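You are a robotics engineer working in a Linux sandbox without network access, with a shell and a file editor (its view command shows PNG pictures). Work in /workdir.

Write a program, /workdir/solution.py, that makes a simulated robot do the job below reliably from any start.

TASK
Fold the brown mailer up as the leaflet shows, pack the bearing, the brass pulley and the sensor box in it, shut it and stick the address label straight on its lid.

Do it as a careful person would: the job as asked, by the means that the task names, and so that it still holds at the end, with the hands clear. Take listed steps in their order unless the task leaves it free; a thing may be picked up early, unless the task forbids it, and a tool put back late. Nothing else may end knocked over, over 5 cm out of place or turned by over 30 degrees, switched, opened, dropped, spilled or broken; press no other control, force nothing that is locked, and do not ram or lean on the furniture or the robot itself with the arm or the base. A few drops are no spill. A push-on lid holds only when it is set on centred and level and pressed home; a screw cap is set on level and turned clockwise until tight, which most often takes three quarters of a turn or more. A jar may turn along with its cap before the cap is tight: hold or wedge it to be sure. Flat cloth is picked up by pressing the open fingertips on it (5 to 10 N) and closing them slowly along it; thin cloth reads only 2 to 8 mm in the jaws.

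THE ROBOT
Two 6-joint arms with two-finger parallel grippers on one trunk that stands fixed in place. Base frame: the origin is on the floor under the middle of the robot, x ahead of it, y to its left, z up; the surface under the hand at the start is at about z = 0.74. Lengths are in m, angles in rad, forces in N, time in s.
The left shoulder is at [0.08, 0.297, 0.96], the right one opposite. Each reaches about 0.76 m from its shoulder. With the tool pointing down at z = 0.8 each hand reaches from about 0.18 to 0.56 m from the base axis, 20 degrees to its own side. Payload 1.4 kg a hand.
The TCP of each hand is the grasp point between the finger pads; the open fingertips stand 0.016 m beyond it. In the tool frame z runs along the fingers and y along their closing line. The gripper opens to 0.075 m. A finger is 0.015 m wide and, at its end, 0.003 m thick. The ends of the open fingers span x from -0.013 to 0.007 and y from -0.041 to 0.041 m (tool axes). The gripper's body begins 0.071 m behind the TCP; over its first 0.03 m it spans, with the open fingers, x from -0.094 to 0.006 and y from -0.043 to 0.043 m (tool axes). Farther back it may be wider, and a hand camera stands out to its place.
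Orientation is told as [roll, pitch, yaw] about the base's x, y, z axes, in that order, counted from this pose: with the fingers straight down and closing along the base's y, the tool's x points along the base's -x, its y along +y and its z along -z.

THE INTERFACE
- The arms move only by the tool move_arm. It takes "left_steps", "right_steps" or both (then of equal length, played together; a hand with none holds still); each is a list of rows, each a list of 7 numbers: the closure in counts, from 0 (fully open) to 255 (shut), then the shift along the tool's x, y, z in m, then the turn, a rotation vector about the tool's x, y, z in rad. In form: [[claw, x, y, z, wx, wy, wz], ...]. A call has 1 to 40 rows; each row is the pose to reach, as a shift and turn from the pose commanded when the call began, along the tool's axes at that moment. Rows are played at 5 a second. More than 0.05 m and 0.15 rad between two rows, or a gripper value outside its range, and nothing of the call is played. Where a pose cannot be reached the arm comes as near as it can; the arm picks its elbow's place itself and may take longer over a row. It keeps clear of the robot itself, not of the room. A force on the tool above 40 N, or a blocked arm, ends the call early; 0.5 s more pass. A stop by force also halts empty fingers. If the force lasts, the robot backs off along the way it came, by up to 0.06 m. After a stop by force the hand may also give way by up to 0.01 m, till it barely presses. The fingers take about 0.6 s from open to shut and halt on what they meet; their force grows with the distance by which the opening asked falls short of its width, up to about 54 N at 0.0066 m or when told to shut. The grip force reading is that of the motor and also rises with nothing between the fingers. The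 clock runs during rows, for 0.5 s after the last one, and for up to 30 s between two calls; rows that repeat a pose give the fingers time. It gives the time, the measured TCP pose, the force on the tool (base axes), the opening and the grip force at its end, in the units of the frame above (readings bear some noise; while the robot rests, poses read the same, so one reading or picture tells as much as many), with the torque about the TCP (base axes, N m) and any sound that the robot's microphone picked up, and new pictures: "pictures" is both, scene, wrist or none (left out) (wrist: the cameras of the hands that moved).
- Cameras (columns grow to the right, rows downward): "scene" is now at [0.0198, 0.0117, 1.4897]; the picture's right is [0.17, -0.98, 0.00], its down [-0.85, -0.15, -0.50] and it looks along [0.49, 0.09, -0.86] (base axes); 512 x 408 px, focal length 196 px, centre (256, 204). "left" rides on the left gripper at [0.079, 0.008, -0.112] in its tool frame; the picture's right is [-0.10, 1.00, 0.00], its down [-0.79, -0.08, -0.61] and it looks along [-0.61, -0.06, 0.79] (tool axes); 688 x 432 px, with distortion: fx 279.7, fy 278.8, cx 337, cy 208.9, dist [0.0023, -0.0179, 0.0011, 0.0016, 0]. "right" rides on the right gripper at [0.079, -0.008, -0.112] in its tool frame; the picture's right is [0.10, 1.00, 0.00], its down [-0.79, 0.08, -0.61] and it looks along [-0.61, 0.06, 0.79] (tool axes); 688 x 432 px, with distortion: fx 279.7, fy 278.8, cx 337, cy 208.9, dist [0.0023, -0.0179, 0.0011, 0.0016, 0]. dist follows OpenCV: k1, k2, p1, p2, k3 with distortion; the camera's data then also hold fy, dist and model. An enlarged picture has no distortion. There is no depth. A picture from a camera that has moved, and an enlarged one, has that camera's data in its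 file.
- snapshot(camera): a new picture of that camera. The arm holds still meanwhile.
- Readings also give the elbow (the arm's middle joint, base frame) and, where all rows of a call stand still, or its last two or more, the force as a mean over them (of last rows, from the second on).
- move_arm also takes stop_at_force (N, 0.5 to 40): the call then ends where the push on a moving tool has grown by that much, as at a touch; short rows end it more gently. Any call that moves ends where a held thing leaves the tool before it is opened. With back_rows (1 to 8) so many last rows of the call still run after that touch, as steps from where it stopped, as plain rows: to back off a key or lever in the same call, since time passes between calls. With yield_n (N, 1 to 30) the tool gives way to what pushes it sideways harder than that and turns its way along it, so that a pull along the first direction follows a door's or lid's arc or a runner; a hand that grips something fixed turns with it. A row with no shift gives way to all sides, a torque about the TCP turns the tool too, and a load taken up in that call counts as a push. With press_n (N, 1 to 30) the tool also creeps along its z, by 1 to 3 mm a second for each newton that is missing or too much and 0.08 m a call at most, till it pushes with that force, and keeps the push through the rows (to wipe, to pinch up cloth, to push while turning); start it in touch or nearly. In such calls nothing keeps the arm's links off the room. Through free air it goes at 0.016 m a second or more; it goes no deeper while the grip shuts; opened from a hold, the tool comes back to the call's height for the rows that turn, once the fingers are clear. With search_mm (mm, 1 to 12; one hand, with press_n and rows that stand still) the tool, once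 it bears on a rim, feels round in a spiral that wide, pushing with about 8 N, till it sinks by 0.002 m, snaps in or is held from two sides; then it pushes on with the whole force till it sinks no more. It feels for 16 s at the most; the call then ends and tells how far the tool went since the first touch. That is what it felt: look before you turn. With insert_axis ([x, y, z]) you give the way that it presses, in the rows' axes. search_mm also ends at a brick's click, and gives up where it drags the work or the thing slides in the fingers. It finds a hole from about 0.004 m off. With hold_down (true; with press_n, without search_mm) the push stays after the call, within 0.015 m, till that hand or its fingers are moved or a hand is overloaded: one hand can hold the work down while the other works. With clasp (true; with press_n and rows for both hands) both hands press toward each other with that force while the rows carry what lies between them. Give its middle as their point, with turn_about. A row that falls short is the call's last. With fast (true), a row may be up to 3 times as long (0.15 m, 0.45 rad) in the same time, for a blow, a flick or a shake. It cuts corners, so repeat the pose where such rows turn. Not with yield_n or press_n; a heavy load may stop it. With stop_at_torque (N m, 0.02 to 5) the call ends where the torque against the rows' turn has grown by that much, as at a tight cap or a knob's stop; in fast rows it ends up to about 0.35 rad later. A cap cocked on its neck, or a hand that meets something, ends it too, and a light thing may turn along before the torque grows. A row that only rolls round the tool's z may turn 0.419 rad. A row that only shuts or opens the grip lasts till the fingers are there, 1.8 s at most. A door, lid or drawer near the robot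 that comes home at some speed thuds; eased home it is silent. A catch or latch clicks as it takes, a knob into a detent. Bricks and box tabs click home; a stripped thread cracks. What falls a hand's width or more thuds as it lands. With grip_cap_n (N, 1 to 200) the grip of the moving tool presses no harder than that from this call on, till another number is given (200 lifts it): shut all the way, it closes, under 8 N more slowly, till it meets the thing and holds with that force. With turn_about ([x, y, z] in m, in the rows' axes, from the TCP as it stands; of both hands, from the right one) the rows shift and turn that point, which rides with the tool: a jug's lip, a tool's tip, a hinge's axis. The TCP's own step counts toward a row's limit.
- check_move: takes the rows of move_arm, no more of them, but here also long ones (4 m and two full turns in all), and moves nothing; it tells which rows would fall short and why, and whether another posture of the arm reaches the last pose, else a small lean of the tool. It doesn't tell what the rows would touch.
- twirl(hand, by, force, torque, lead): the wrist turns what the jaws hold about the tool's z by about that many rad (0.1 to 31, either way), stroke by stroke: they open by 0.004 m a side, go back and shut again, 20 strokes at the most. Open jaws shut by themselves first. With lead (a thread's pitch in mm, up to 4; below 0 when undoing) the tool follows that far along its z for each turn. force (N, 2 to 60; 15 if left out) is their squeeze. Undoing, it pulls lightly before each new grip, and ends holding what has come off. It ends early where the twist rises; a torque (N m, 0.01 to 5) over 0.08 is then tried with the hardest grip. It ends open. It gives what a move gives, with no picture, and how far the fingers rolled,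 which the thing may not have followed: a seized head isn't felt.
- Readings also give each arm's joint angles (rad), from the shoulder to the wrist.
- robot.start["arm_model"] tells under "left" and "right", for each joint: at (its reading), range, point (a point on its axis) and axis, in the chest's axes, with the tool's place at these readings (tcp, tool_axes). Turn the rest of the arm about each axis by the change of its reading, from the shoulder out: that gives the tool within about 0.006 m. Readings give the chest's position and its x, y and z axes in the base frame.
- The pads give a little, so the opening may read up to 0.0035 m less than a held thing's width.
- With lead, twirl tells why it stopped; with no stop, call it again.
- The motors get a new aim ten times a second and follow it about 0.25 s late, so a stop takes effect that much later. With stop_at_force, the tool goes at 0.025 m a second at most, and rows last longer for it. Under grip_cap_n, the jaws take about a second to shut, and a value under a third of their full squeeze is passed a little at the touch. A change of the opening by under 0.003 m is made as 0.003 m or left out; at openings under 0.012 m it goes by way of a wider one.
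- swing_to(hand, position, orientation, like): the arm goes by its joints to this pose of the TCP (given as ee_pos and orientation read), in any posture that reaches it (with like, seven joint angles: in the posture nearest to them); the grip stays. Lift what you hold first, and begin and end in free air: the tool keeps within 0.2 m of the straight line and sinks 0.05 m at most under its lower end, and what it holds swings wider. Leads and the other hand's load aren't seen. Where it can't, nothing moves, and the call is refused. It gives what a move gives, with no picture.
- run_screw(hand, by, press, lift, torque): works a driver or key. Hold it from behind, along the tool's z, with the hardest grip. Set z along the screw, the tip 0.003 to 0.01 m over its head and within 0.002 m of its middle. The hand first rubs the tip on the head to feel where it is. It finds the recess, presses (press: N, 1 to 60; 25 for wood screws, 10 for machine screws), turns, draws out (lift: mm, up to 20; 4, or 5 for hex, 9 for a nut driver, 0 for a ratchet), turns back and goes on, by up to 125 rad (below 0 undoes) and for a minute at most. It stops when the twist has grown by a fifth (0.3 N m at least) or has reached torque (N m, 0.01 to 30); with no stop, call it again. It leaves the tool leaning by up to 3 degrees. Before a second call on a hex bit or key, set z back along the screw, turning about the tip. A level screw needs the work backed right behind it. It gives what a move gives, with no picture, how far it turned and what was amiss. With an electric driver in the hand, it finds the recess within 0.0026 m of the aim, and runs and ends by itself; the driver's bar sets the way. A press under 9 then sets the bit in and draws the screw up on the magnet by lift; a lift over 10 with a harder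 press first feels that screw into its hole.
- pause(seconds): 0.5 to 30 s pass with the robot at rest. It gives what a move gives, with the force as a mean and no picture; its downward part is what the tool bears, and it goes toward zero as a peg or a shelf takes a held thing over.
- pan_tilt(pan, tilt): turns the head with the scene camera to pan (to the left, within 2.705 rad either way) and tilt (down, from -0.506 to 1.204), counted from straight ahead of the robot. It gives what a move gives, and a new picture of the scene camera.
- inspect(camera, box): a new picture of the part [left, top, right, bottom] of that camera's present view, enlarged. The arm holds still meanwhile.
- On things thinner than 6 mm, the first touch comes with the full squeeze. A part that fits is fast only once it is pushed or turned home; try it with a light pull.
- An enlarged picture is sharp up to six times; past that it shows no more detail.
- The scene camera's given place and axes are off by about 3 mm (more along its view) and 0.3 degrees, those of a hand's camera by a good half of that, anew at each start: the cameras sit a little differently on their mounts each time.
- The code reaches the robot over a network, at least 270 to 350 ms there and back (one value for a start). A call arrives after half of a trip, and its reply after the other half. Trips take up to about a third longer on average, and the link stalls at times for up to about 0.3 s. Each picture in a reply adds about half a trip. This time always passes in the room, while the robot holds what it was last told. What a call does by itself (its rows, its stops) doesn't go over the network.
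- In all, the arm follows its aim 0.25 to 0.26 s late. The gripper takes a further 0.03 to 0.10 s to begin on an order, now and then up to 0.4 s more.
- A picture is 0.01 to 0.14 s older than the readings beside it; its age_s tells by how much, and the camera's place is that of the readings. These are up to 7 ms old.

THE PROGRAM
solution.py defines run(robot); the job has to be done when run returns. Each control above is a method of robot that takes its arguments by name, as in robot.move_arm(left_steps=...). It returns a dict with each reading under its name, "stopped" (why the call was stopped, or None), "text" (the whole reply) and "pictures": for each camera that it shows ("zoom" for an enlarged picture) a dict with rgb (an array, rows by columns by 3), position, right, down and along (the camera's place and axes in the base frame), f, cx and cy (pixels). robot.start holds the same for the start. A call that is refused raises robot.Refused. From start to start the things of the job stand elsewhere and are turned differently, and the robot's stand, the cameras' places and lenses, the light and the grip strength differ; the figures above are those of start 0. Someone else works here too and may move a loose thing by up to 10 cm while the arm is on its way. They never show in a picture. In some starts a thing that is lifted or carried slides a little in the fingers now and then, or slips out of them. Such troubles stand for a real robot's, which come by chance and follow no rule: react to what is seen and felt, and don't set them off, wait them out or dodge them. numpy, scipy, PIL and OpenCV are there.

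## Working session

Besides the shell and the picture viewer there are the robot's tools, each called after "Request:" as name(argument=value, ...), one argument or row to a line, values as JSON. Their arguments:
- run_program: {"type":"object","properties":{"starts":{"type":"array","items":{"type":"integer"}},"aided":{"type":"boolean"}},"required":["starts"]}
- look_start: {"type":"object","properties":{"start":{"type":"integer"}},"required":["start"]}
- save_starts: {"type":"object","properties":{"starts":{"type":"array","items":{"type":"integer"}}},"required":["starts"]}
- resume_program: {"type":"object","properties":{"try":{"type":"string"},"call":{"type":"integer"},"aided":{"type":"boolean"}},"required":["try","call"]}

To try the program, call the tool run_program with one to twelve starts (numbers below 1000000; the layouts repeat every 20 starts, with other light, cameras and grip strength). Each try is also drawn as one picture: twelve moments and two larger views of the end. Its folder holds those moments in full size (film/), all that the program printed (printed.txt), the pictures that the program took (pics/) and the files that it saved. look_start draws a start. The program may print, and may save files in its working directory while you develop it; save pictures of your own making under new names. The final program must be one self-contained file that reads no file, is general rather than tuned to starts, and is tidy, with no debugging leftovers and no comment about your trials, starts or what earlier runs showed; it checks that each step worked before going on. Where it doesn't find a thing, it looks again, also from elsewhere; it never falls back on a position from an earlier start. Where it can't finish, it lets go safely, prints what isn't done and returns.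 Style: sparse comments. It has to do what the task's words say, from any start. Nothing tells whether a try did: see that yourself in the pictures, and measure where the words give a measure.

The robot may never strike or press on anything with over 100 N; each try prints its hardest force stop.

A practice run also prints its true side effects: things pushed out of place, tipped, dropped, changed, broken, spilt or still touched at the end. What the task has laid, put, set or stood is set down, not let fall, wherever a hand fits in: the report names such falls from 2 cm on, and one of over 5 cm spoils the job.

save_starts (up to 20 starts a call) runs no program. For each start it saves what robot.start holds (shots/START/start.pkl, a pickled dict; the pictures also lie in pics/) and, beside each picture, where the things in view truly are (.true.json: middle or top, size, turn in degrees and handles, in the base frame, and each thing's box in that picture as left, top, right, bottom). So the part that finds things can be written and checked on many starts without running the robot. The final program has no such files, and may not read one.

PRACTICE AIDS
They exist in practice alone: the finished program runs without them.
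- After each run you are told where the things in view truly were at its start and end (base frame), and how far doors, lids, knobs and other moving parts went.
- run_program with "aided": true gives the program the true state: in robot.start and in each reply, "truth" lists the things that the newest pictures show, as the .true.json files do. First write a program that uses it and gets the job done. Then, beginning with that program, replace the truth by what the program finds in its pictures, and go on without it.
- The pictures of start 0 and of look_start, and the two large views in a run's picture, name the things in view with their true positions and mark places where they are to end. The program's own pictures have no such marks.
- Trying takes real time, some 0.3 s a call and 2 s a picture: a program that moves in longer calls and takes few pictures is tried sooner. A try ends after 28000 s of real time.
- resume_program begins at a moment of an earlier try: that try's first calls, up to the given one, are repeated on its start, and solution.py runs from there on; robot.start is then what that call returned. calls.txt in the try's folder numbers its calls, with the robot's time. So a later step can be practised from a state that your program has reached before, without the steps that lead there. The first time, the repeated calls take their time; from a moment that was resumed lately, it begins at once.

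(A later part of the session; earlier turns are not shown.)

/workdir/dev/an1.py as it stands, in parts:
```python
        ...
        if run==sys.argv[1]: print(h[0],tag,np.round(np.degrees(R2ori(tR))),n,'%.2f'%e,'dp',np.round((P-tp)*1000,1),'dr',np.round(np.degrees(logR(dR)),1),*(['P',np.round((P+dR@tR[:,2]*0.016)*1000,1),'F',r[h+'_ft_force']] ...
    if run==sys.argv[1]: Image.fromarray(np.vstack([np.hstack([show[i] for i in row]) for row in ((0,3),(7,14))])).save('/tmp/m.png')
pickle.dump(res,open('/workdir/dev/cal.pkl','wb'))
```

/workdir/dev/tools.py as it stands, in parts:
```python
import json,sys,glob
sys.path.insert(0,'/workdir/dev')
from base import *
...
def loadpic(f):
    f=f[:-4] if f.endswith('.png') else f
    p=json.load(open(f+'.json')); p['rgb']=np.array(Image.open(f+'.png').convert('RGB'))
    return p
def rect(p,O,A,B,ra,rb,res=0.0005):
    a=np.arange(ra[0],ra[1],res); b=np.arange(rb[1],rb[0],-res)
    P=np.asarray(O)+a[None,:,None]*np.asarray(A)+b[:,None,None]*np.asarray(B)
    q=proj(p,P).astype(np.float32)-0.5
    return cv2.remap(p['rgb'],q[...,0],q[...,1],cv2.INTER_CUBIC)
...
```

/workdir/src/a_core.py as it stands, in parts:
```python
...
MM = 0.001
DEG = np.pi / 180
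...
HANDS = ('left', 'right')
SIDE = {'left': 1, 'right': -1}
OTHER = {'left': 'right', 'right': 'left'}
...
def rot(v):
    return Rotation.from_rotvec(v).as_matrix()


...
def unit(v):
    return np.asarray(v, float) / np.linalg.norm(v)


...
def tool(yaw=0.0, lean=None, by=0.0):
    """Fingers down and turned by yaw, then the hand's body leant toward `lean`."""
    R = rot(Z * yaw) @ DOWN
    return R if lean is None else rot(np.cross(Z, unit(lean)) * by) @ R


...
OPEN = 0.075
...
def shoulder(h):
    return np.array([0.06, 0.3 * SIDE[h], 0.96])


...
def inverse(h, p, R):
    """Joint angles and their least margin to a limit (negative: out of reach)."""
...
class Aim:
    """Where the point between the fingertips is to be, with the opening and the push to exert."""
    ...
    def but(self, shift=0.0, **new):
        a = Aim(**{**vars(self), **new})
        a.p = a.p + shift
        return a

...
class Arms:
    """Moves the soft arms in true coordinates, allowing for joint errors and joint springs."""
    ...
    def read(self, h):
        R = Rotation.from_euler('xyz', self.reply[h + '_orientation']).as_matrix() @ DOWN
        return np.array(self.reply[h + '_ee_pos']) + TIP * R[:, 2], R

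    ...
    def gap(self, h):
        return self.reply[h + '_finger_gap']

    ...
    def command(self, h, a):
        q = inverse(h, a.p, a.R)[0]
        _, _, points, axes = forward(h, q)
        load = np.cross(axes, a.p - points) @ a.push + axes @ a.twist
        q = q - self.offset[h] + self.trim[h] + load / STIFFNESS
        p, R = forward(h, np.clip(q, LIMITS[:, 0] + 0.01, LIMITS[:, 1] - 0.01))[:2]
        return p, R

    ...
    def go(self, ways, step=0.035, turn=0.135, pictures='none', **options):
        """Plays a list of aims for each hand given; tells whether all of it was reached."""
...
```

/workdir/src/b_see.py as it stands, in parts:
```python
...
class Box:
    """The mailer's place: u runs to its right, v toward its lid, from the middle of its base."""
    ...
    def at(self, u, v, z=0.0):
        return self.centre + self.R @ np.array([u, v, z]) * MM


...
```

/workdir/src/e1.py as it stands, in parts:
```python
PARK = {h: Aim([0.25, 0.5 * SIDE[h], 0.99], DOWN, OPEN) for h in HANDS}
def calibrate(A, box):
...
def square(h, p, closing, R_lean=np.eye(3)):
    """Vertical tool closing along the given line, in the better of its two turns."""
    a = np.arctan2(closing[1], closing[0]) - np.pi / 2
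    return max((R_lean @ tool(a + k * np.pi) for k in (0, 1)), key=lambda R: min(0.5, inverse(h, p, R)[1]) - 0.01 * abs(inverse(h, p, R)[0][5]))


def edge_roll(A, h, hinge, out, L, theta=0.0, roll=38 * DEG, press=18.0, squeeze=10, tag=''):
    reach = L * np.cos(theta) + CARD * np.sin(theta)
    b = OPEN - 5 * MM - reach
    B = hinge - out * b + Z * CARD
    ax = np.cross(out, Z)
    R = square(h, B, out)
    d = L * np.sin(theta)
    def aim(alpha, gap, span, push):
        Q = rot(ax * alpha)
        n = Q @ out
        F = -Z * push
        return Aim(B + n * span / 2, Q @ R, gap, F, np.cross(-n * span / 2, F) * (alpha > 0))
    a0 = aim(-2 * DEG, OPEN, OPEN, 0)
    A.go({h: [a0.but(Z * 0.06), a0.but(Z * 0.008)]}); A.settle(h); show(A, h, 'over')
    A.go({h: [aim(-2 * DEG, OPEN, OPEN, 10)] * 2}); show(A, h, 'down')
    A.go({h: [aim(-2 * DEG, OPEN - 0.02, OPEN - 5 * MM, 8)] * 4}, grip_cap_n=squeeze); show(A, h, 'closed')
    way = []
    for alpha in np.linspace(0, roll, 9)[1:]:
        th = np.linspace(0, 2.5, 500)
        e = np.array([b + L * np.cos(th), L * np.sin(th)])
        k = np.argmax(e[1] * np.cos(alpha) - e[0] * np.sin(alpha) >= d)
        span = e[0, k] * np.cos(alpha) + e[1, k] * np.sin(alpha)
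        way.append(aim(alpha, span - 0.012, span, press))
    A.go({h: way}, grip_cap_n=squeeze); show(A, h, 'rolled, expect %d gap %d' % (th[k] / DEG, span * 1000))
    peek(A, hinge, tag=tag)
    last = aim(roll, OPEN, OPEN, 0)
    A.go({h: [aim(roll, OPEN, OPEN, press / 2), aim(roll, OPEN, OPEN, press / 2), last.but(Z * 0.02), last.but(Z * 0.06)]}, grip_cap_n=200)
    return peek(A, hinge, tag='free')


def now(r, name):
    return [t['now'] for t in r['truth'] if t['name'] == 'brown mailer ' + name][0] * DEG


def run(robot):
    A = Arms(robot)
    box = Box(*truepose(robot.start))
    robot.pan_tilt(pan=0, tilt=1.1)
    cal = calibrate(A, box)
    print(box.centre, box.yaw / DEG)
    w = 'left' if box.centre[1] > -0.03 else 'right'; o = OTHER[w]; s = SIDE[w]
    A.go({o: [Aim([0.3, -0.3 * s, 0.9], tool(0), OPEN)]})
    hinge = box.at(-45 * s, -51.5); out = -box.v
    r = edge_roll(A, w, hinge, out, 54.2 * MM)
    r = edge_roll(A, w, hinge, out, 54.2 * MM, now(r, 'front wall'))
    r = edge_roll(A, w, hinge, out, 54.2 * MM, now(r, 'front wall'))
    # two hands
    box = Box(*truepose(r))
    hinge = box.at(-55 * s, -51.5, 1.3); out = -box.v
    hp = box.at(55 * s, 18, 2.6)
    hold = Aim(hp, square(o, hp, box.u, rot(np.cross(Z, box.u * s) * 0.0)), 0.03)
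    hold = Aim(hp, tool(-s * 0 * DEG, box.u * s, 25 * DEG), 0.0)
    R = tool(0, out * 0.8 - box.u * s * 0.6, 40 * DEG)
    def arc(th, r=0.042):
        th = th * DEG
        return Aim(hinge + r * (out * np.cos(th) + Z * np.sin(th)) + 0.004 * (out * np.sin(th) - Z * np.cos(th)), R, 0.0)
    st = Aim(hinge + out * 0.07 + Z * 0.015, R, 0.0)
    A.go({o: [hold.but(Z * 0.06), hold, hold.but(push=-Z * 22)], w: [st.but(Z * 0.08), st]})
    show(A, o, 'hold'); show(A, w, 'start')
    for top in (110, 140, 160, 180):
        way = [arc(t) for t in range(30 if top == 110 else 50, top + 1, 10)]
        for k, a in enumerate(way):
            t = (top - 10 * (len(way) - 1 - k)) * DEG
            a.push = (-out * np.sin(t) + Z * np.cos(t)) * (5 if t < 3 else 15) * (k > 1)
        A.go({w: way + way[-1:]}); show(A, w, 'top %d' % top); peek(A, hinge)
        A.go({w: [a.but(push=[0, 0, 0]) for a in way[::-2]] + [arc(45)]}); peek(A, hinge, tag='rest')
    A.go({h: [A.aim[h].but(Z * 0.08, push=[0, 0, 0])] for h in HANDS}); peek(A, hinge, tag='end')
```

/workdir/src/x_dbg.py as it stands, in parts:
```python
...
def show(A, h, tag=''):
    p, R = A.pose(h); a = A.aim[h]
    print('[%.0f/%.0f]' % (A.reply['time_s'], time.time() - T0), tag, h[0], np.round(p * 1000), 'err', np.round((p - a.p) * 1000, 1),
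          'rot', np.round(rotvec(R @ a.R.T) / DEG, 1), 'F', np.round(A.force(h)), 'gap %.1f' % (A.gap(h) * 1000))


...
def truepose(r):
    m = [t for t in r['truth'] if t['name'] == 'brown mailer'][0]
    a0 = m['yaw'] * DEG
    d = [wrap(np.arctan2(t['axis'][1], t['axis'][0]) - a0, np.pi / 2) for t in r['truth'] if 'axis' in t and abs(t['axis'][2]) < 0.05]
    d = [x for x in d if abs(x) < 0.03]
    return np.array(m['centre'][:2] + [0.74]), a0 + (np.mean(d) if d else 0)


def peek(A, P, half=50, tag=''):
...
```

Request:
run_program(
  starts=[19,14,17],
  aided=true,
)

```text
start 19: the program ran to its end; ended at 76 s after 51 calls; force stops 1, the hardest at 40 N; side effects: none; picture: runs/015_start19/film.png
truly, at the start (base frame, m): brown mailer middle [0.434, -0.057, 0.741], turned -99.0 degrees; bearing middle [0.551, 0.275, 0.749], turned 12.0 degrees; brown mailer inside top [0.438, -0.058, 0.743], turned -99.0 degrees; brass pulley middle [0.432, 0.259, 0.753], turned -34.0 degrees; sensor box middle [0.557, 0.128, 0.753], turned 171.0 degrees; address label middle [0.53, -0.34, 0.815], turned -106.0 degrees; brown mailer right front ear middle [0.342, -0.151, 0.741], turned to -0.0 degrees (shut 90.0, open 0.0); brown mailer front wall middle [0.358, -0.045, 0.741], turned to 0.0 degrees (shut 90.0, open 0.0); brown mailer right outer wall middle [0.416, -0.171, 0.741], turned to -0.0 degrees (shut 90.0, open 0.0); brown mailer right wall top middle [0.411, -0.2, 0.741], turned to -0.0 degrees (shut 90.0, open 0.0); brown mailer right inner wall middle [0.407, -0.229, 0.741], turned to -0.0 degrees (shut 90.0, open 0.0); brown mailer left front ear middle [0.376, 0.061, 0.741], turned to -0.0 degrees (shut 90.0, open 0.0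); brown mailer right back ear middle [0.493, -0.175, 0.741], turned to 0.0 degrees (shut 90.0, open 0.0); brown mailer back wall middle [0.512, -0.069, 0.741], turned to -0.0 degrees (shut 90.0, open 0.0); brown mailer left outer wall middle [0.453, 0.057, 0.741], turned to -0.0 degrees (shut 90.0, open 0.0); brown mailer left wall top middle [0.457, 0.086, 0.741], turned to -0.0 degrees (shut 90.0, open 0.0)
truly, at the end (base frame, m): brown mailer middle [0.44, -0.044, 0.742], turned -100.0 degrees; bearing middle [0.551, 0.275, 0.749], turned 12.0 degrees; brown mailer inside top [0.444, -0.045, 0.743], turned -100.0 degrees; brass pulley middle [0.432, 0.259, 0.753], turned -34.0 degrees; sensor box middle [0.566, 0.13, 0.753], turned 173.0 degrees; brown mailer right front ear middle [0.347, -0.137, 0.748], turned to 0.1 degrees (shut 90.0, open 0.0); brown mailer front wall middle [0.365, -0.031, 0.749], turned to 16.4 degrees (shut 90.0, open 0.0); brown mailer right outer wall middle [0.42, -0.158, 0.742], turned to 0.4 degrees (shut 90.0, open 0.0); brown mailer right wall top middle [0.415, -0.187, 0.742], turned to -0.0 degrees (shut 90.0, open 0.0); brown mailer right inner wall middle [0.41, -0.216, 0.743], turned to -0.0 degrees (shut 90.0, open 0.0); brown mailer right back ear middle [0.497, -0.163, 0.742], turned to 0.1 degrees (shut 90.0, open 0.0); brown mailer back wall middle [0.517, -0.058, 0.742], turned to -0.6 degrees (shut 90.0, open 0.0); brown mailer left front ear middle [0.384, 0.074, 0.748], turned to -0.0 degrees (shut 90.0, open 0.0); brown mailer left outer wall middle [0.46, 0.069, 0.742], turned to 0.1 degrees (shut 90.0, open 0.0); brown mailer left wall top middle [0.465, 0.098, 0.742], turned to 0.1 degrees (shut 90.0, open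 0.0); brown mailer left back ear middle [0.534, 0.048, 0.742], turned to 0.1 degrees (shut 90.0, open 0.0)
truly, parts that move: brown mailer right front ear turns from 90 (shut) to 0 (open) degrees: -0 at the start, -0 to 0.1 on the way, 0.1 at the end; brown mailer front wall turns from 90 (shut) to 0 (open) degrees: 0 at the start, 0 to 46.8 on the way, 16.4 at the end; brown mailer right outer wall turns from 90 (shut) to 0 (open) degrees: -0 at the start, -0 to 0.4 on the way, 0.4 at the end; brown mailer right wall top turns from 90 (shut) to 0 (open) degrees: -0 at the start, -0 to -0 on the way, -0 at the end; brown mailer right inner wall turns from 90 (shut) to 0 (open) degrees: -0 at the start, -0 to -0 on the way, -0 at the end; brown mailer left front ear turns from 90 (shut) to 0 (open) degrees: -0 at the start, -0 to -0 on the way, -0 at the end; brown mailer right back ear turns from 90 (shut) to 0 (open) degrees: 0 at the start, 0 to 0.1 on the way, 0.1 at the end; brown mailer back wall turns from 90 (shut) to 0 (open) degrees: -0 at the start, -2.4 to 0.1 on the way, -0.6 at the end

start 14: the program ran to its end; ended at 89 s after 51 calls; force stops 2, the hardest at 44 N; side effects: none; picture: runs/015_start14/film.png
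truly, at the start (base frame, m): brown mailer middle [0.405, 0.072, 0.741], turned -100.0 degrees; bearing middle [0.554, 0.196, 0.749], turned 71.0 degrees; brown mailer inside top [0.409, 0.071, 0.743], turned -100.0 degrees; brass pulley middle [0.652, 0.13, 0.753], turned -85.0 degrees; sensor box middle [0.675, 0.307, 0.753], turned -151.0 degrees; address label middle [0.631, -0.308, 0.815], turned -91.0 degrees; brown mailer right inner wall middle [0.374, -0.1, 0.741], turned to 0.0 degrees (shut 90.0, open 0.0); brown mailer right wall top middle [0.38, -0.071, 0.741], turned to -0.0 degrees (shut 90.0, open 0.0); brown mailer right front ear middle [0.311, -0.021, 0.741], turned to -0.0 degrees (shut 90.0, open 0.0); brown mailer right outer wall middle [0.385, -0.042, 0.741], turned to -0.0 degrees (shut 90.0, open 0.0); brown mailer right back ear middle [0.462, -0.048, 0.741], turned to 0.0 degrees (shut 90.0, open 0.0); brown mailer front wall middle [0.329, 0.085, 0.741], turned to 0.0 degrees (shut 90.0, open 0.0); brown mailer back wall middle [0.482, 0.058, 0.741], turned to -0.0 degrees (shut 90.0, open 0.0); brown mailer right lid wing middle [0.541, -0.05, 0.741], turned to 0.0 degrees (shut 90.0, open 0.0); brown mailer lid middle [0.557, 0.044, 0.741], turned to -0.0 degrees (shut 90.0, open 0.0); brown mailer left front ear middle [0.349, 0.191, 0.741], turned to -0.0 degrees (shut 90.0, open 0.0)
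truly, at the end (base frame, m): brown mailer middle [0.441, 0.047, 0.742], turned -100.0 degrees; bearing middle [0.554, 0.196, 0.749], turned 71.0 degrees; brown mailer inside top [0.445, 0.046, 0.743], turned -100.0 degrees; brass pulley middle [0.671, 0.131, 0.753], turned -83.0 degrees; sensor box middle [0.675, 0.307, 0.753], turned -151.0 degrees; address label middle [0.631, -0.308, 0.815], turned -91.0 degrees; brown mailer right outer wall middle [0.421, -0.067, 0.742], turned to 0.2 degrees (shut 90.0, open 0.0); brown mailer right back ear middle [0.498, -0.072, 0.742], turned to 0.6 degrees (shut 90.0, open 0.0); brown mailer back wall middle [0.518, 0.033, 0.742], turned to 0.0 degrees (shut 90.0, open 0.0); brown mailer left front ear middle [0.384, 0.165, 0.742], turned to 1.2 degrees (shut 90.0, open 0.0); brown mailer front wall middle [0.364, 0.06, 0.742], turned to 0.1 degrees (shut 90.0, open 0.0); brown mailer right wall top middle [0.416, -0.096, 0.742], turned to -0.1 degrees (shut 90.0, open 0.0); brown mailer right front ear middle [0.347, -0.046, 0.742], turned to 1.3 degrees (shut 90.0, open 0.0); brown mailer left outer wall middle [0.461, 0.16, 0.742], turned to 0.0 degrees (shut 90.0, open 0.0); brown mailer right inner wall middle [0.411, -0.125, 0.742], turned to -0.2 degrees (shut 90.0, open 0.0); brown mailer right lid wing middle [0.577, -0.075, 0.742], turned to 0.2 degrees (shut 90.0, open 0.0)
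truly, parts that move: brown mailer right inner wall turns from 90 (shut) to 0 (open) degrees: 0 at the start, -0.2 to 0 on the way, -0.2 at the end; brown mailer right wall top turns from 90 (shut) to 0 (open) degrees: -0 at the start, -0.1 to -0 on the way, -0.1 at the end; brown mailer right front ear turns from 90 (shut) to 0 (open) degrees: -0 at the start, -0 to 1.4 on the way, 1.3 at the end; brown mailer right outer wall turns from 90 (shut) to 0 (open) degrees: -0 at the start, -0 to 0.9 on the way, 0.2 at the end; brown mailer right back ear turns from 90 (shut) to 0 (open) degrees: 0 at the start, 0 to 0.6 on the way, 0.6 at the end; brown mailer front wall turns from 90 (shut) to 0 (open) degrees: 0 at the start, 0 to 0.9 on the way, 0.1 at the end; brown mailer back wall turns from 90 (shut) to 0 (open) degrees: -0 at the start, -0.3 to 0.2 on the way, 0 at the end; brown mailer right lid wing turns from 90 (shut) to 0 (open) degrees: 0 at the start, 0 to 0.2 on the way, 0.2 at the end

start 17: the program ran to its end; ended at 92 s after 52 calls; force stops 3, the hardest at 40 N; side effects: none; picture: runs/015_start17/film.png
truly, at the start (base frame, m): brown mailer middle [0.459, -0.06, 0.741], turned -116.0 degrees; bearing middle [0.401, 0.122, 0.749], turned -140.0 degrees; brown mailer inside top [0.463, -0.061, 0.743], turned -116.0 degrees; brass pulley middle [0.635, 0.004, 0.753], turned -34.0 degrees; sensor box middle [0.509, 0.178, 0.753], turned -152.0 degrees; address label middle [0.421, -0.449, 0.815], turned -119.0 degrees; brown mailer right front ear middle [0.344, -0.122, 0.741], turned to -0.0 degrees (shut 90.0, open 0.0); brown mailer right wall top middle [0.396, -0.19, 0.741], turned to -0.0 degrees (shut 90.0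, open 0.0); brown mailer right outer wall middle [0.409, -0.163, 0.741], turned to -0.0 degrees (shut 90.0, open 0.0); brown mailer right inner wall middle [0.383, -0.216, 0.741], turned to -0.0 degrees (shut 90.0, open 0.0); brown mailer front wall middle [0.39, -0.026, 0.741], turned to 0.0 degrees (shut 90.0, open 0.0); brown mailer right back ear middle [0.481, -0.19, 0.741], turned to 0.0 degrees (shut 90.0, open 0.0); brown mailer back wall middle [0.53, -0.094, 0.741], turned to -0.0 degrees (shut 90.0, open 0.0); brown mailer left front ear middle [0.438, 0.07, 0.741], turned to -0.0 degrees (shut 90.0, open 0.0); brown mailer right lid wing middle [0.557, -0.214, 0.741], turned to 0.0 degrees (shut 90.0, open 0.0); brown mailer left outer wall middle [0.51, 0.044, 0.741], turned to -0.0 degrees (shut 90.0, open 0.0)
truly, at the end (base frame, m): brown mailer middle [0.493, -0.035, 0.742], turned -121.0 degrees; bearing middle [0.401, 0.122, 0.749], turned -140.0 degrees; brown mailer inside top [0.497, -0.037, 0.743], turned -121.0 degrees; brass pulley middle [0.663, 0.01, 0.753], turned -23.0 degrees; sensor box middle [0.509, 0.178, 0.753], turned -152.0 degrees; brown mailer left front ear middle [0.484, 0.096, 0.745], turned to 0.1 degrees (shut 90.0, open 0.0); brown mailer front wall middle [0.427, 0.005, 0.745], turned to 8.4 degrees (shut 90.0, open 0.0); brown mailer left outer wall middle [0.553, 0.063, 0.742], turned to 0.4 degrees (shut 90.0, open 0.0); brown mailer right front ear middle [0.372, -0.087, 0.745], turned to 0.1 degrees (shut 90.0, open 0.0); brown mailer left wall top middle [0.569, 0.089, 0.742], turned to -0.1 degrees (shut 90.0, open 0.0); brown mailer right outer wall middle [0.433, -0.133, 0.742], turned to 0.2 degrees (shut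 90.0, open 0.0); brown mailer left inner wall middle [0.584, 0.113, 0.742], turned to -0.1 degrees (shut 90.0, open 0.0); brown mailer right wall top middle [0.418, -0.159, 0.742], turned to -0.1 degrees (shut 90.0, open 0.0); brown mailer left back ear middle [0.614, 0.017, 0.743], turned to 0.6 degrees (shut 90.0, open 0.0); brown mailer back wall middle [0.56, -0.076, 0.742], turned to -0.6 degrees (shut 90.0, open 0.0); brown mailer right inner wall middle [0.403, -0.183, 0.742], turned to -0.0 degrees (shut 90.0, open 0.0)
truly, parts that move: brown mailer right front ear turns from 90 (shut) to 0 (open) degrees: -0 at the start, -0 to 0.1 on the way, 0.1 at the end; brown mailer right wall top turns from 90 (shut) to 0 (open) degrees: -0 at the start, -0.1 to -0 on the way, -0.1 at the end; brown mailer right outer wall turns from 90 (shut) to 0 (open) degrees: -0 at the start, -0 to 0.9 on the way, 0.2 at the end; brown mailer right inner wall turns from 90 (shut) to 0 (open) degrees: -0 at the start, -0 to -0 on the way, -0 at the end; brown mailer front wall turns from 90 (shut) to 0 (open) degrees: 0 at the start, 0 to 18.4 on the way, 8.4 at the end; brown mailer right back ear turns from 90 (shut) to 0 (open) degrees: 0 at the start, 0 to 0.4 on the way, 0.4 at the end; brown mailer back wall turns from 90 (shut) to 0 (open) degrees: -0 at the start, -2.9 to 0.2 on the way, -0.6 at the end; brown mailer left front ear turns from 90 (shut) to 0 (open) degrees: -0 at the start, -0 to 0.1 on the way, 0.1 at the end
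```

```bash
cd /workdir; cut -c1-220 runs/015_start19/log.txt; cut -c1-200 runs/015_start14/log.txt | sed -n 5,16p
```

```text
left True [-0.42 -0.54  1.04 -0.21 -0.61  1.76] [0.2 0.1 0. ]
right True [ 1.53 -3.96  5.31 -6.07 -1.38  0.57] [0.7 0.1 0.2]
left True [-1.05  0.29 -0.31  0.45 -1.48  2.33] [ 4.1 -0.8  0.5]
right True [ 1.35 -3.97  5.66 -6.3  -1.06  0.58] [-0.   0.8  0.2]
left True [-0.83  0.51 -0.61  0.77 -1.01  2.19] [ 3.7 -1.1  0.5]
right True [ 1.38 -3.93  5.44 -6.14 -1.1   0.54] [-0.1  1.2  0.1]
[ 0.434 -0.057  0.74 ] -99.18054195762615
[19/36] over r [354. -89. 749.] err [-0.5  0.3 -0.2] rot [-0.2 -0.1 -0.2] F [1. 0. 2.] gap 75.0
[20/38] down r [353. -90. 746.] err [-1.5 -0.4  4.7] rot [-0.5  0.2  0. ] F [-0.  1. 14.] gap 74.8
[22/43] closed r [355. -91. 746.] err [-2.1 -1.2  4.7] rot [-0.6  0.1  0. ] F [-3. -1. 11.] gap 63.4
[25/49] rolled, expect 48 gap 65 r [355. -95. 761.] err [-10.7  -3.2  -1.7] rot [-2.   2.6  0.8] F [-3. -1. 19.] gap 54.2
     fw=5 rfe=0 row=0 rwt=0 bw=0 riw=0 rbe=0 lfe=0 low=0 lwt=0 | [0.431, -0.056, 0.741] yaw -99.0 tilt 0
    free fw=5 bw=0 row=0 rfe=0 low=0 rbe=0 lfe=0 rwt=0 lbe=0 lwt=0 | [0.443, -0.049, 0.741] yaw -100.0 tilt 0
[34/69] over r [358. -87. 747.] err [ 3.5  2.9 -2.2] rot [ 0.2 -0.6  0.2] F [ 3.  4. -1.] gap 75.0
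[36/71] down r [357. -87. 746.] err [2.4 2.8 4.6] rot [ 0.7 -0.1  0.2] F [ 1.  1. 15.] gap 75.0
[38/76] closed r [359. -87. 746.] err [1.9 3.1 4.7] rot [ 0.5 -0.3 -0. ] F [-5. -2. 12.] gap 58.4
[40/83] rolled, expect 53 gap 64 r [358. -89. 761.] err [-8.8  2.6 -1.5] rot [-0.5  2.1 -0.8] F [ 2.  2. 20.] gap 51.9
     fw=46 rfe=0 row=0 rwt=0 riw=0 bw=0 rbe=0 lfe=0 low=0 lwt=0 | [0.44, -0.048, 0.741] yaw -101.0 tilt 0
    free fw=20 bw=0 row=0 rfe=0 rbe=0 rwt=0 low=0 lfe=0 lbe=0 riw=0 | [0.448, -0.044, 0.742] yaw -100.0 tilt 0
[49/96] over r [361. -86. 747.] err [ 4.3  3.9 -2.1] rot [ 0.4 -0.6 -0.1] F [2. 1. 0.] gap 75.0
[50/99] down r [360. -86. 746.] err [3.4 4.3 4.8] rot [ 0.5 -0.3  0.1] F [ 2.  1. 16.] gap 74.8
[52/102] closed r [361. -87. 746.] err [2.2 3.4 4.8] rot [ 0.4 -0.5 -0.2] F [ 1. -2.  8.] gap 59.0
!! stopped in row 9 (right hand): the force on the tool passed its limit at 40 N (the readings are from after the stop); the commanded pose is now the measured one []
[55/109] rolled, expect 70 gap 59 r [343. -95. 776.] err [0. 0. 0.] rot [0. 0. 0.] F [-4. -3. -0.] gap 48.1
     rfe=0 fw=18 row=0 rwt=0 riw=0 rbe=0 bw=0 lfe=0 low=0 lwt=0 | [0.44, -0.043, 0.742] yaw -100.0 tilt 0
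!! None ['rightn: row 1 (row 1: joint 4 at its end (1 is at the shoulder); short by 0.038 m and 0.105 rad)']
    free rfe=0 fw=15 row=0 rwt=0 riw=0 rbe=0 bw=0 lfe=0 low=0 lwt=0 | [0.44, -0.043, 0.742] yaw -100.0 tilt 0
!! None ['rightn: row 1 (row 1: joint 4 at its end (1 is at the shoulder); short by 0.006 m and 0.122 rad)']
[59/121] hold l [315. 273. 890.] err [-153.1  265.1  147.5] rot [22.3 -4.1  0.2] F [-1.  0.  1.] gap 68.0
[59/121] start r [347. -92. 776.] err [0. 0. 0.] rot [0. 0. 0.] F [-5. -2.  4.] gap 68.9
!! None ['rightn: row 1 (row 1: joint 4 at its end (1 is at the shoulder); short by 0.001 m and 0.122 rad)']
[60/123] top 110 r [352. -90. 771.] err [0. 0. 0.] rot [0. 0. 0.] F [-5. -3.  2.] gap 0.0
     rfe=0 fw=16 row=0 rwt=0 riw=0 rbe=0 bw=-1 lfe=0 low=0 lwt=0 | [0.44, -0.044, 0.742] yaw -100.0 tilt 0
!! None ['rightn: row 1 (row 1: joint 4 at its end (1 is at the shoulder); short by 0.003 m and 0.122 rad)']
    rest rfe=0 fw=16 row=0 rwt=0 riw=0 rbe=0 bw=-1 lfe=0 low=0 lwt=0 | [0.44, -0.044, 0.742] yaw -100.0 tilt 0
!! None ['rightn: row 1 (row 1: joint 4 at its end (1 is at the shoulder); short by 0.0 m and 0.122 rad)']
[64/131] top 140 r [352. -90. 771.] err [0. 0. 0.] rot [0. 0. 0.] F [-4. -2.  2.] gap 0.0
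     rfe=0 fw=16 row=0 rwt=0 riw=0 rbe=0 bw=-1 lfe=0 low=0 lwt=0 | [0.44, -0.044, 0.742] yaw -100.0 tilt 0
!! None ['rightn: row 1 (row 1: joint 4 at its end (1 is at the shoulder); short by 0.004 m and 0.122 rad)']
    rest rfe=0 fw=16 row=0 rwt=0 riw=0 rbe=0 bw=-1 lfe=0 low=0 lwt=0 | [0.44, -0.044, 0.742] yaw -100.0 tilt 0
!! None ['rightn: row 1 (row 1: joint 4 at its end (1 is at the shoulder); short by 0.0 m and 0.122 rad)']
[68/139] top 160 r [352. -90. 770.] err [0. 0. 0.] rot [0. 0. 0.] F [-4. -2.  2.] gap 0.0
     rfe=0 fw=16 row=0 rwt=0 riw=0 rbe=0 bw=-1 lfe=0 low=0 lwt=0 | [0.44, -0.044, 0.742] yaw -100.0 tilt 0
!! None ['rightn: row 1 (row 1: joint 4 at its end (1 is at the shoulder); short by 0.005 m and 0.122 rad)']
    rest rfe=0 fw=16 row=0 rwt=0 riw=0 rbe=0 bw=-1 lfe=0 low=0 lwt=0 | [0.44, -0.044, 0.742] yaw -100.0 tilt 0
!! None ['rightn: row 1 (row 1: joint 4 at its end (1 is at the shoulder); short by 0.0 m and 0.122 rad)']
[71/147] top 180 r [352. -90. 770.] err [0. 0. 0.] rot [0. 0. 0.] F [-5. -1.  3.] gap 0.0
     rfe=0 fw=16 row=0 rwt=0 riw=0 rbe=0 bw=-1 lfe=0 low=0 lwt=0 | [0.44, -0.044, 0.742] yaw -100.0 tilt 0
!! None ['rightn: row 1 (row 1: joint 4 at its end (1 is at the shoulder); short by 0.006 m and 0.122 rad)']
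    rest rfe=0 fw=16 row=0 rwt=0 riw=0 rbe=0 bw=-1 lfe=0 low=0 lwt=0 | [0.44, -0.044, 0.742] yaw -100.0 tilt 0
!! None ['rightn: row 1 (row 1: joint 4 at its end (1 is at the shoulder); short by 0.025 m and 0.105 rad)']
    end rfe=0 fw=16 row=0 rwt=0 riw=0 rbe=0 bw=-1 lfe=0 low=0 lwt=0 | [0.44, -0.044, 0.742] yaw -100.0 tilt 0
left True [ 0.02  1.03 -0.85  0.65  1.44  0.49] [-1.3  0.4  0.1]
right True [-0.64 -0.34  1.68 -1.37  1.17 -1.37] [-0.6  1.4 -0.1]
[0.405 0.072 0.74 ] -100.40771131249006
[19/36] over l [341. 130. 749.] err [-0.2  0.2 -0.7] rot [-0.1 -0.1 -0. ] F [ 1. -0.  0.] gap 75.0
[20/38] down l [335. 130. 739.] err [-5.9  0.7 -2.4] rot [ 0.4  1.  -0.3] F [ 1. -1. 12.] gap 74.8
[22/42] closed l [339. 130. 739.] err [-4.9  0.6 -2.1] rot [ 0.6  0.5 -0.4] F [ 1. -2.  9.] gap 57.8
[24/48] rolled, expect 48 gap 65 l [350. 127. 753.] err [ -2.7  -0.4 -10. ] rot [ 0.8 -1.2  0.7] F [-20.  10.  25.] gap 53.3
     fw=1 lfe=0 low=1 lwt=0 liw=0 bw=0 lbe=0 rfe=1 row=1 rwt=0 | [0.411, 0.068, 0.741] yaw -100.0 tilt 0
!! stopped in row 2 (left hand): the force on the tool passed its limit at 44 N (the readings are from after the stop); the commanded pose is now the measured one []
    free fw=1 lfe=1 low=1 lwt=0 liw=0 bw=0 lbe=0 rfe=1 row=1 rwt=0 | [0.417, 0.066, 0.741] yaw -99.0 tilt 0
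[31/65] over l [341. 128. 749.] err [ 0.1 -1.3 -0.3] rot [ 0.2 -0.2 -0.5] F [-1.  1.  0.] gap 75.0
[33/67] down l [336. 127. 739.] err [-5.4 -2.6 -2.8] rot [-0.1  0.5 -0.6] F [-1.  0.  9.] gap 75.0
```

View /workdir/runs/015_start19/film.png

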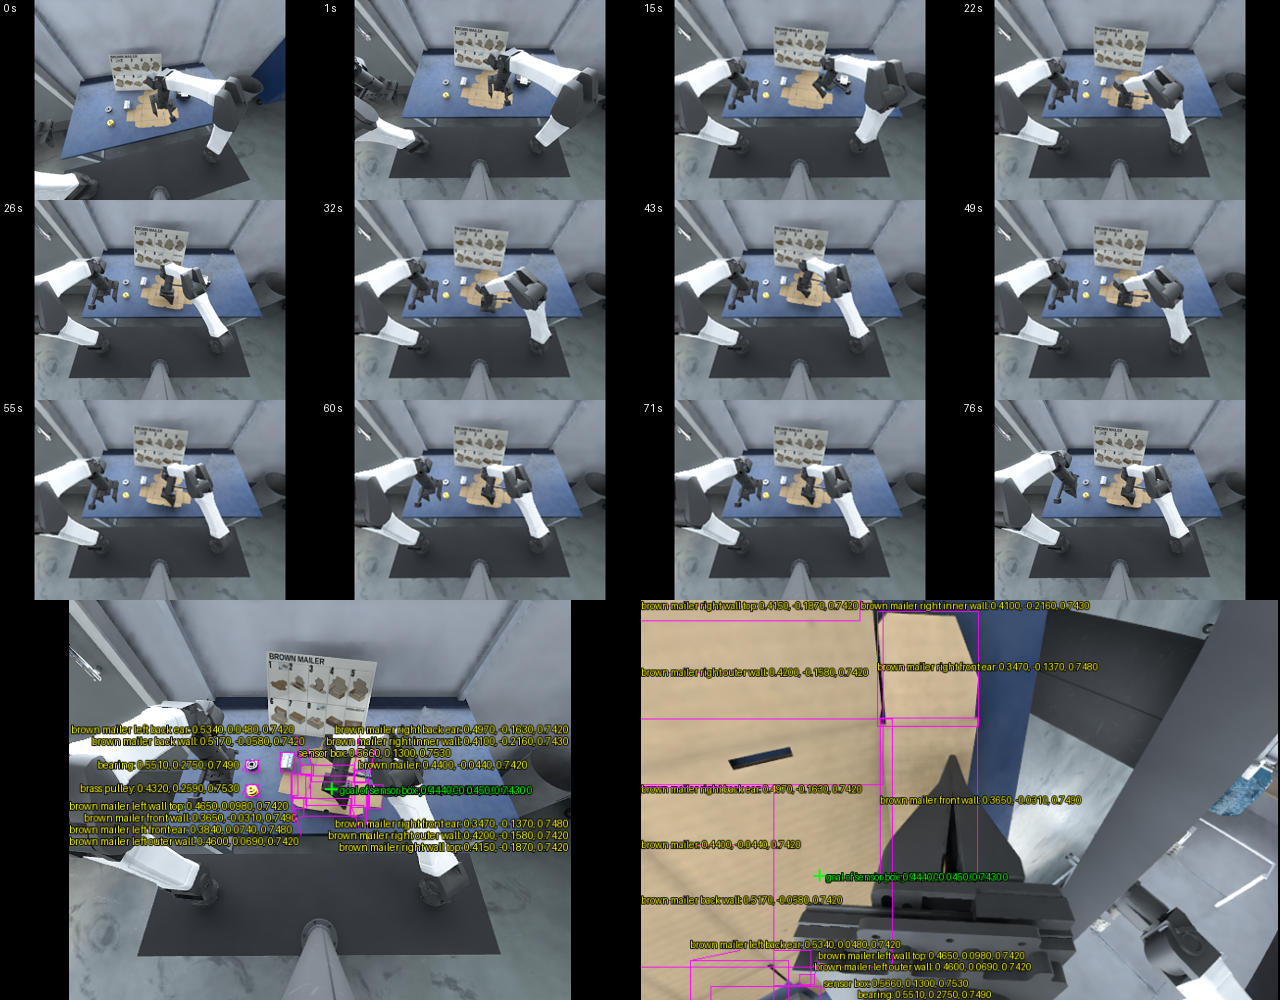

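```bash
cd /workdir; cat > /tmp/a.py <<'E'
import sys; sys.path.insert(0,'/workdir/dev')
from tools import *
ims=[]
for s in range(20):
    p=loadpic(f'shots/{s}/pics/000_scene.png')
    im=rect(p,[0,0,0.74],[0,-1,0],[1,0,0],(-0.55,0.6),(0.05,0.9),0.003)
    for x in np.arange(0.1,0.9,0.1):
        y=int((0.9-x)/0.003); cv2.line(im,(0,y),(8,y),(255,255,0)); cv2.line(im,(180,y),(186,y),(255,255,0)); cv2.putText(im,'%.1f'%x,(9,y+3),0,0.3,(255,255,0))
    cv2.putText(im,str(s),(340,20),0,0.6,(255,0,0),2)
    ims.append(im)
Image.fromarray(np.vstack([np.hstack(ims[i*4:i*4+4]) for i in range(5)])).save('/tmp/m.png')
E
python3 /tmp/a.py
```

```text
(no output)
```

View /tmp/m.png

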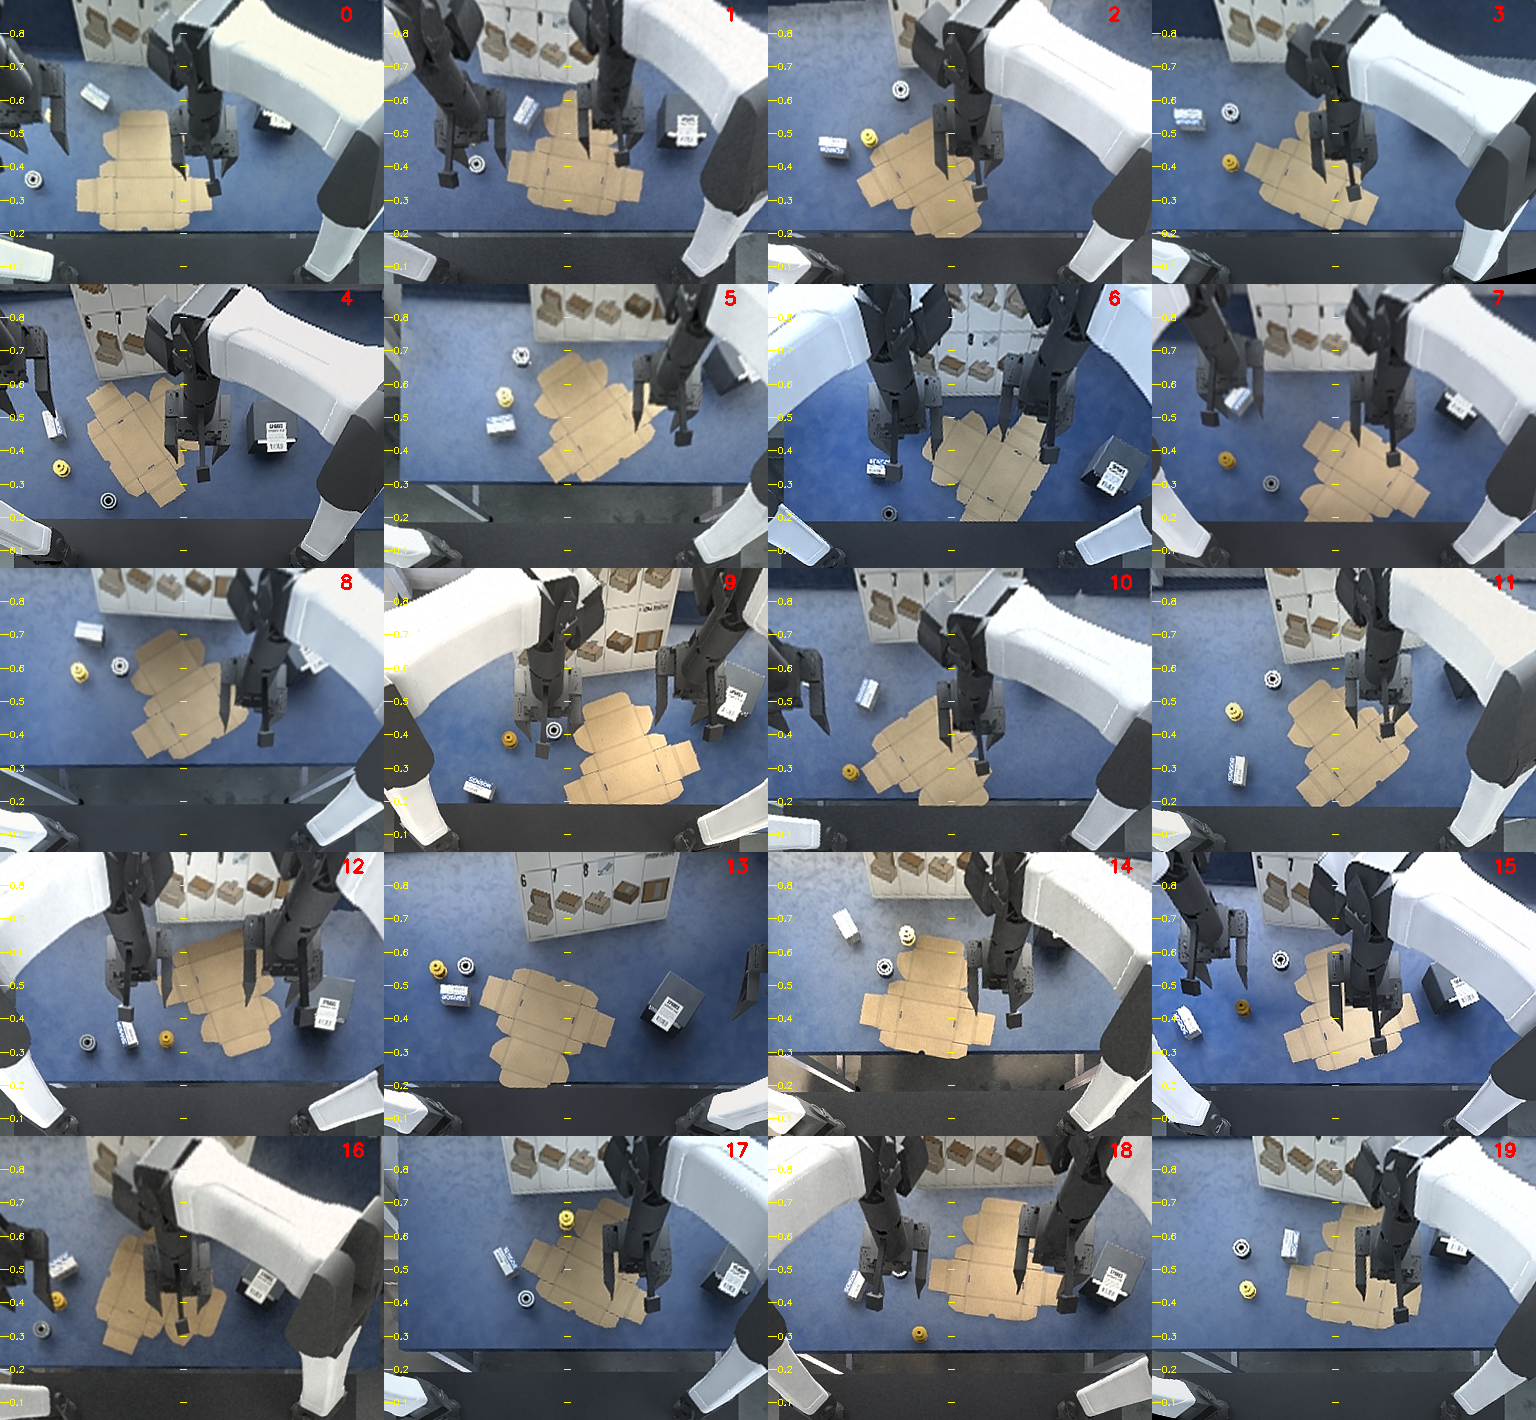

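```bash
cd /workdir; python3 - <<'E'
s=open('src/e1.py').read()
s=s.replace("""    last = aim(roll, OPEN, OPEN, 0)
    A.go({h: [aim(roll, OPEN, OPEN, press / 2), aim(roll, OPEN, OPEN, press / 2), last.but(Z * 0.02), last.but(Z * 0.06)]}, grip_cap_n=200)
""","""    last = aim(roll, A.gap(h) + 0.004, span, 0)
    A.go({h: [last.but(push=-Z * 5), last.but(Z * 0.01), last.but(Z * 0.05)]})
""")
s=s.replace("for alpha in np.linspace(0, roll, 9)[1:]:","for alpha in np.linspace(0, roll, int(roll / 0.125) + 2)[1:]:")
s=s.replace("A.go({h: way}, grip_cap_n=squeeze);","print('margin', min(inverse(h, *A.command(h, a))[1] for a in way)); A.go({h: way}, turn=0.145, grip_cap_n=squeeze);")
i=s.index('def run(robot)')
s=s[:i]+'''def run(robot):
    A = Arms(robot)
    box = Box(*truepose(robot.start))
    robot.pan_tilt(pan=0, tilt=1.1)
    cal = calibrate(A, box)
    print(box.centre, box.yaw / DEG)
    w = 'left' if box.centre[1] > 0 else 'right'; o = OTHER[w]; s = SIDE[w]
    A.go({o: [Aim([0.3, -0.3 * s, 0.9], tool(0), OPEN)]})
    e = 35 * np.sign(box.u @ (shoulder(w) - box.centre))
    th = 0
    for k in range(3):
        hinge = box.at(e, -51.5); out = -box.v
        r = edge_roll(A, w, hinge, out, 54.2 * MM, th, roll=(25 if th < 0.05 else 38) * DEG)
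        th = now(r, 'front wall'); box = Box(*truepose(r))
        if th > 0.25: break
    hinge = box.at(e, -51.5, 1.3); out = -box.v
    hp = box.at(-e * 1.5, 15, 2.6)
    lean = unit((shoulder(o) - hp) * [1, 1, 0])
    hold = Aim(hp, tool(np.arctan2(-lean[1], -lean[0]) + 0 * SIDE[o], lean + box.v * 0.5, 30 * DEG), 0.0)
    R = tool(np.arctan2(-out[1], -out[0]), out, 35 * DEG)
    R = square(w, hinge, out, rot(np.cross(Z, out) * 40 * DEG))
    def arc(th, r=0.042):
        th = th * DEG
        return Aim(hinge + r * (out * np.cos(th) + Z * np.sin(th)) + 0.004 * (out * np.sin(th) - Z * np.cos(th)), R, 0.0)
    st = Aim(hinge + out * 0.065 + Z * 0.005, R, 0.0)
    A.go({w: [A.aim[w].but(Z * 0.03), st.but(Z * 0.08), st]}, grip_cap_n=200)
    A.go({o: [hold.but(Z * 0.06), hold, hold.but(push=-Z * 20)]})
    show(A, o, 'hold'); show(A, w, 'start')
    for top in (110, 140, 160, 180):
        ts = list(range(10 if top == 110 else 50, top + 1, 10))
        way = [arc(t).but(push=(-out * np.sin(t * DEG) + Z * np.cos(t * DEG)) * (5 if t < 175 else 15) * (k > 1)) for k, t in enumerate(ts)]
        A.go({w: way + way[-1:]}); show(A, w, 'top %d' % top); peek(A, hinge)
        A.go({w: [a.but(push=[0, 0, 0]) for a in way[::-2]] + [arc(45)]}); peek(A, hinge, tag='rest')
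    A.go({h: [A.aim[h].but(Z * 0.08, push=[0, 0, 0])] for h in HANDS}); peek(A, hinge, tag='end')
    A.go({h: [PARK[h]] for h in HANDS})
    robot.pan_tilt(pan=2, tilt=-0.4)
'''
open('src/e1.py','w').write(s)
E
cat src/a_core.py src/b_see.py src/x_dbg.py src/e1.py > solution.py
```

```text
(no output)
```

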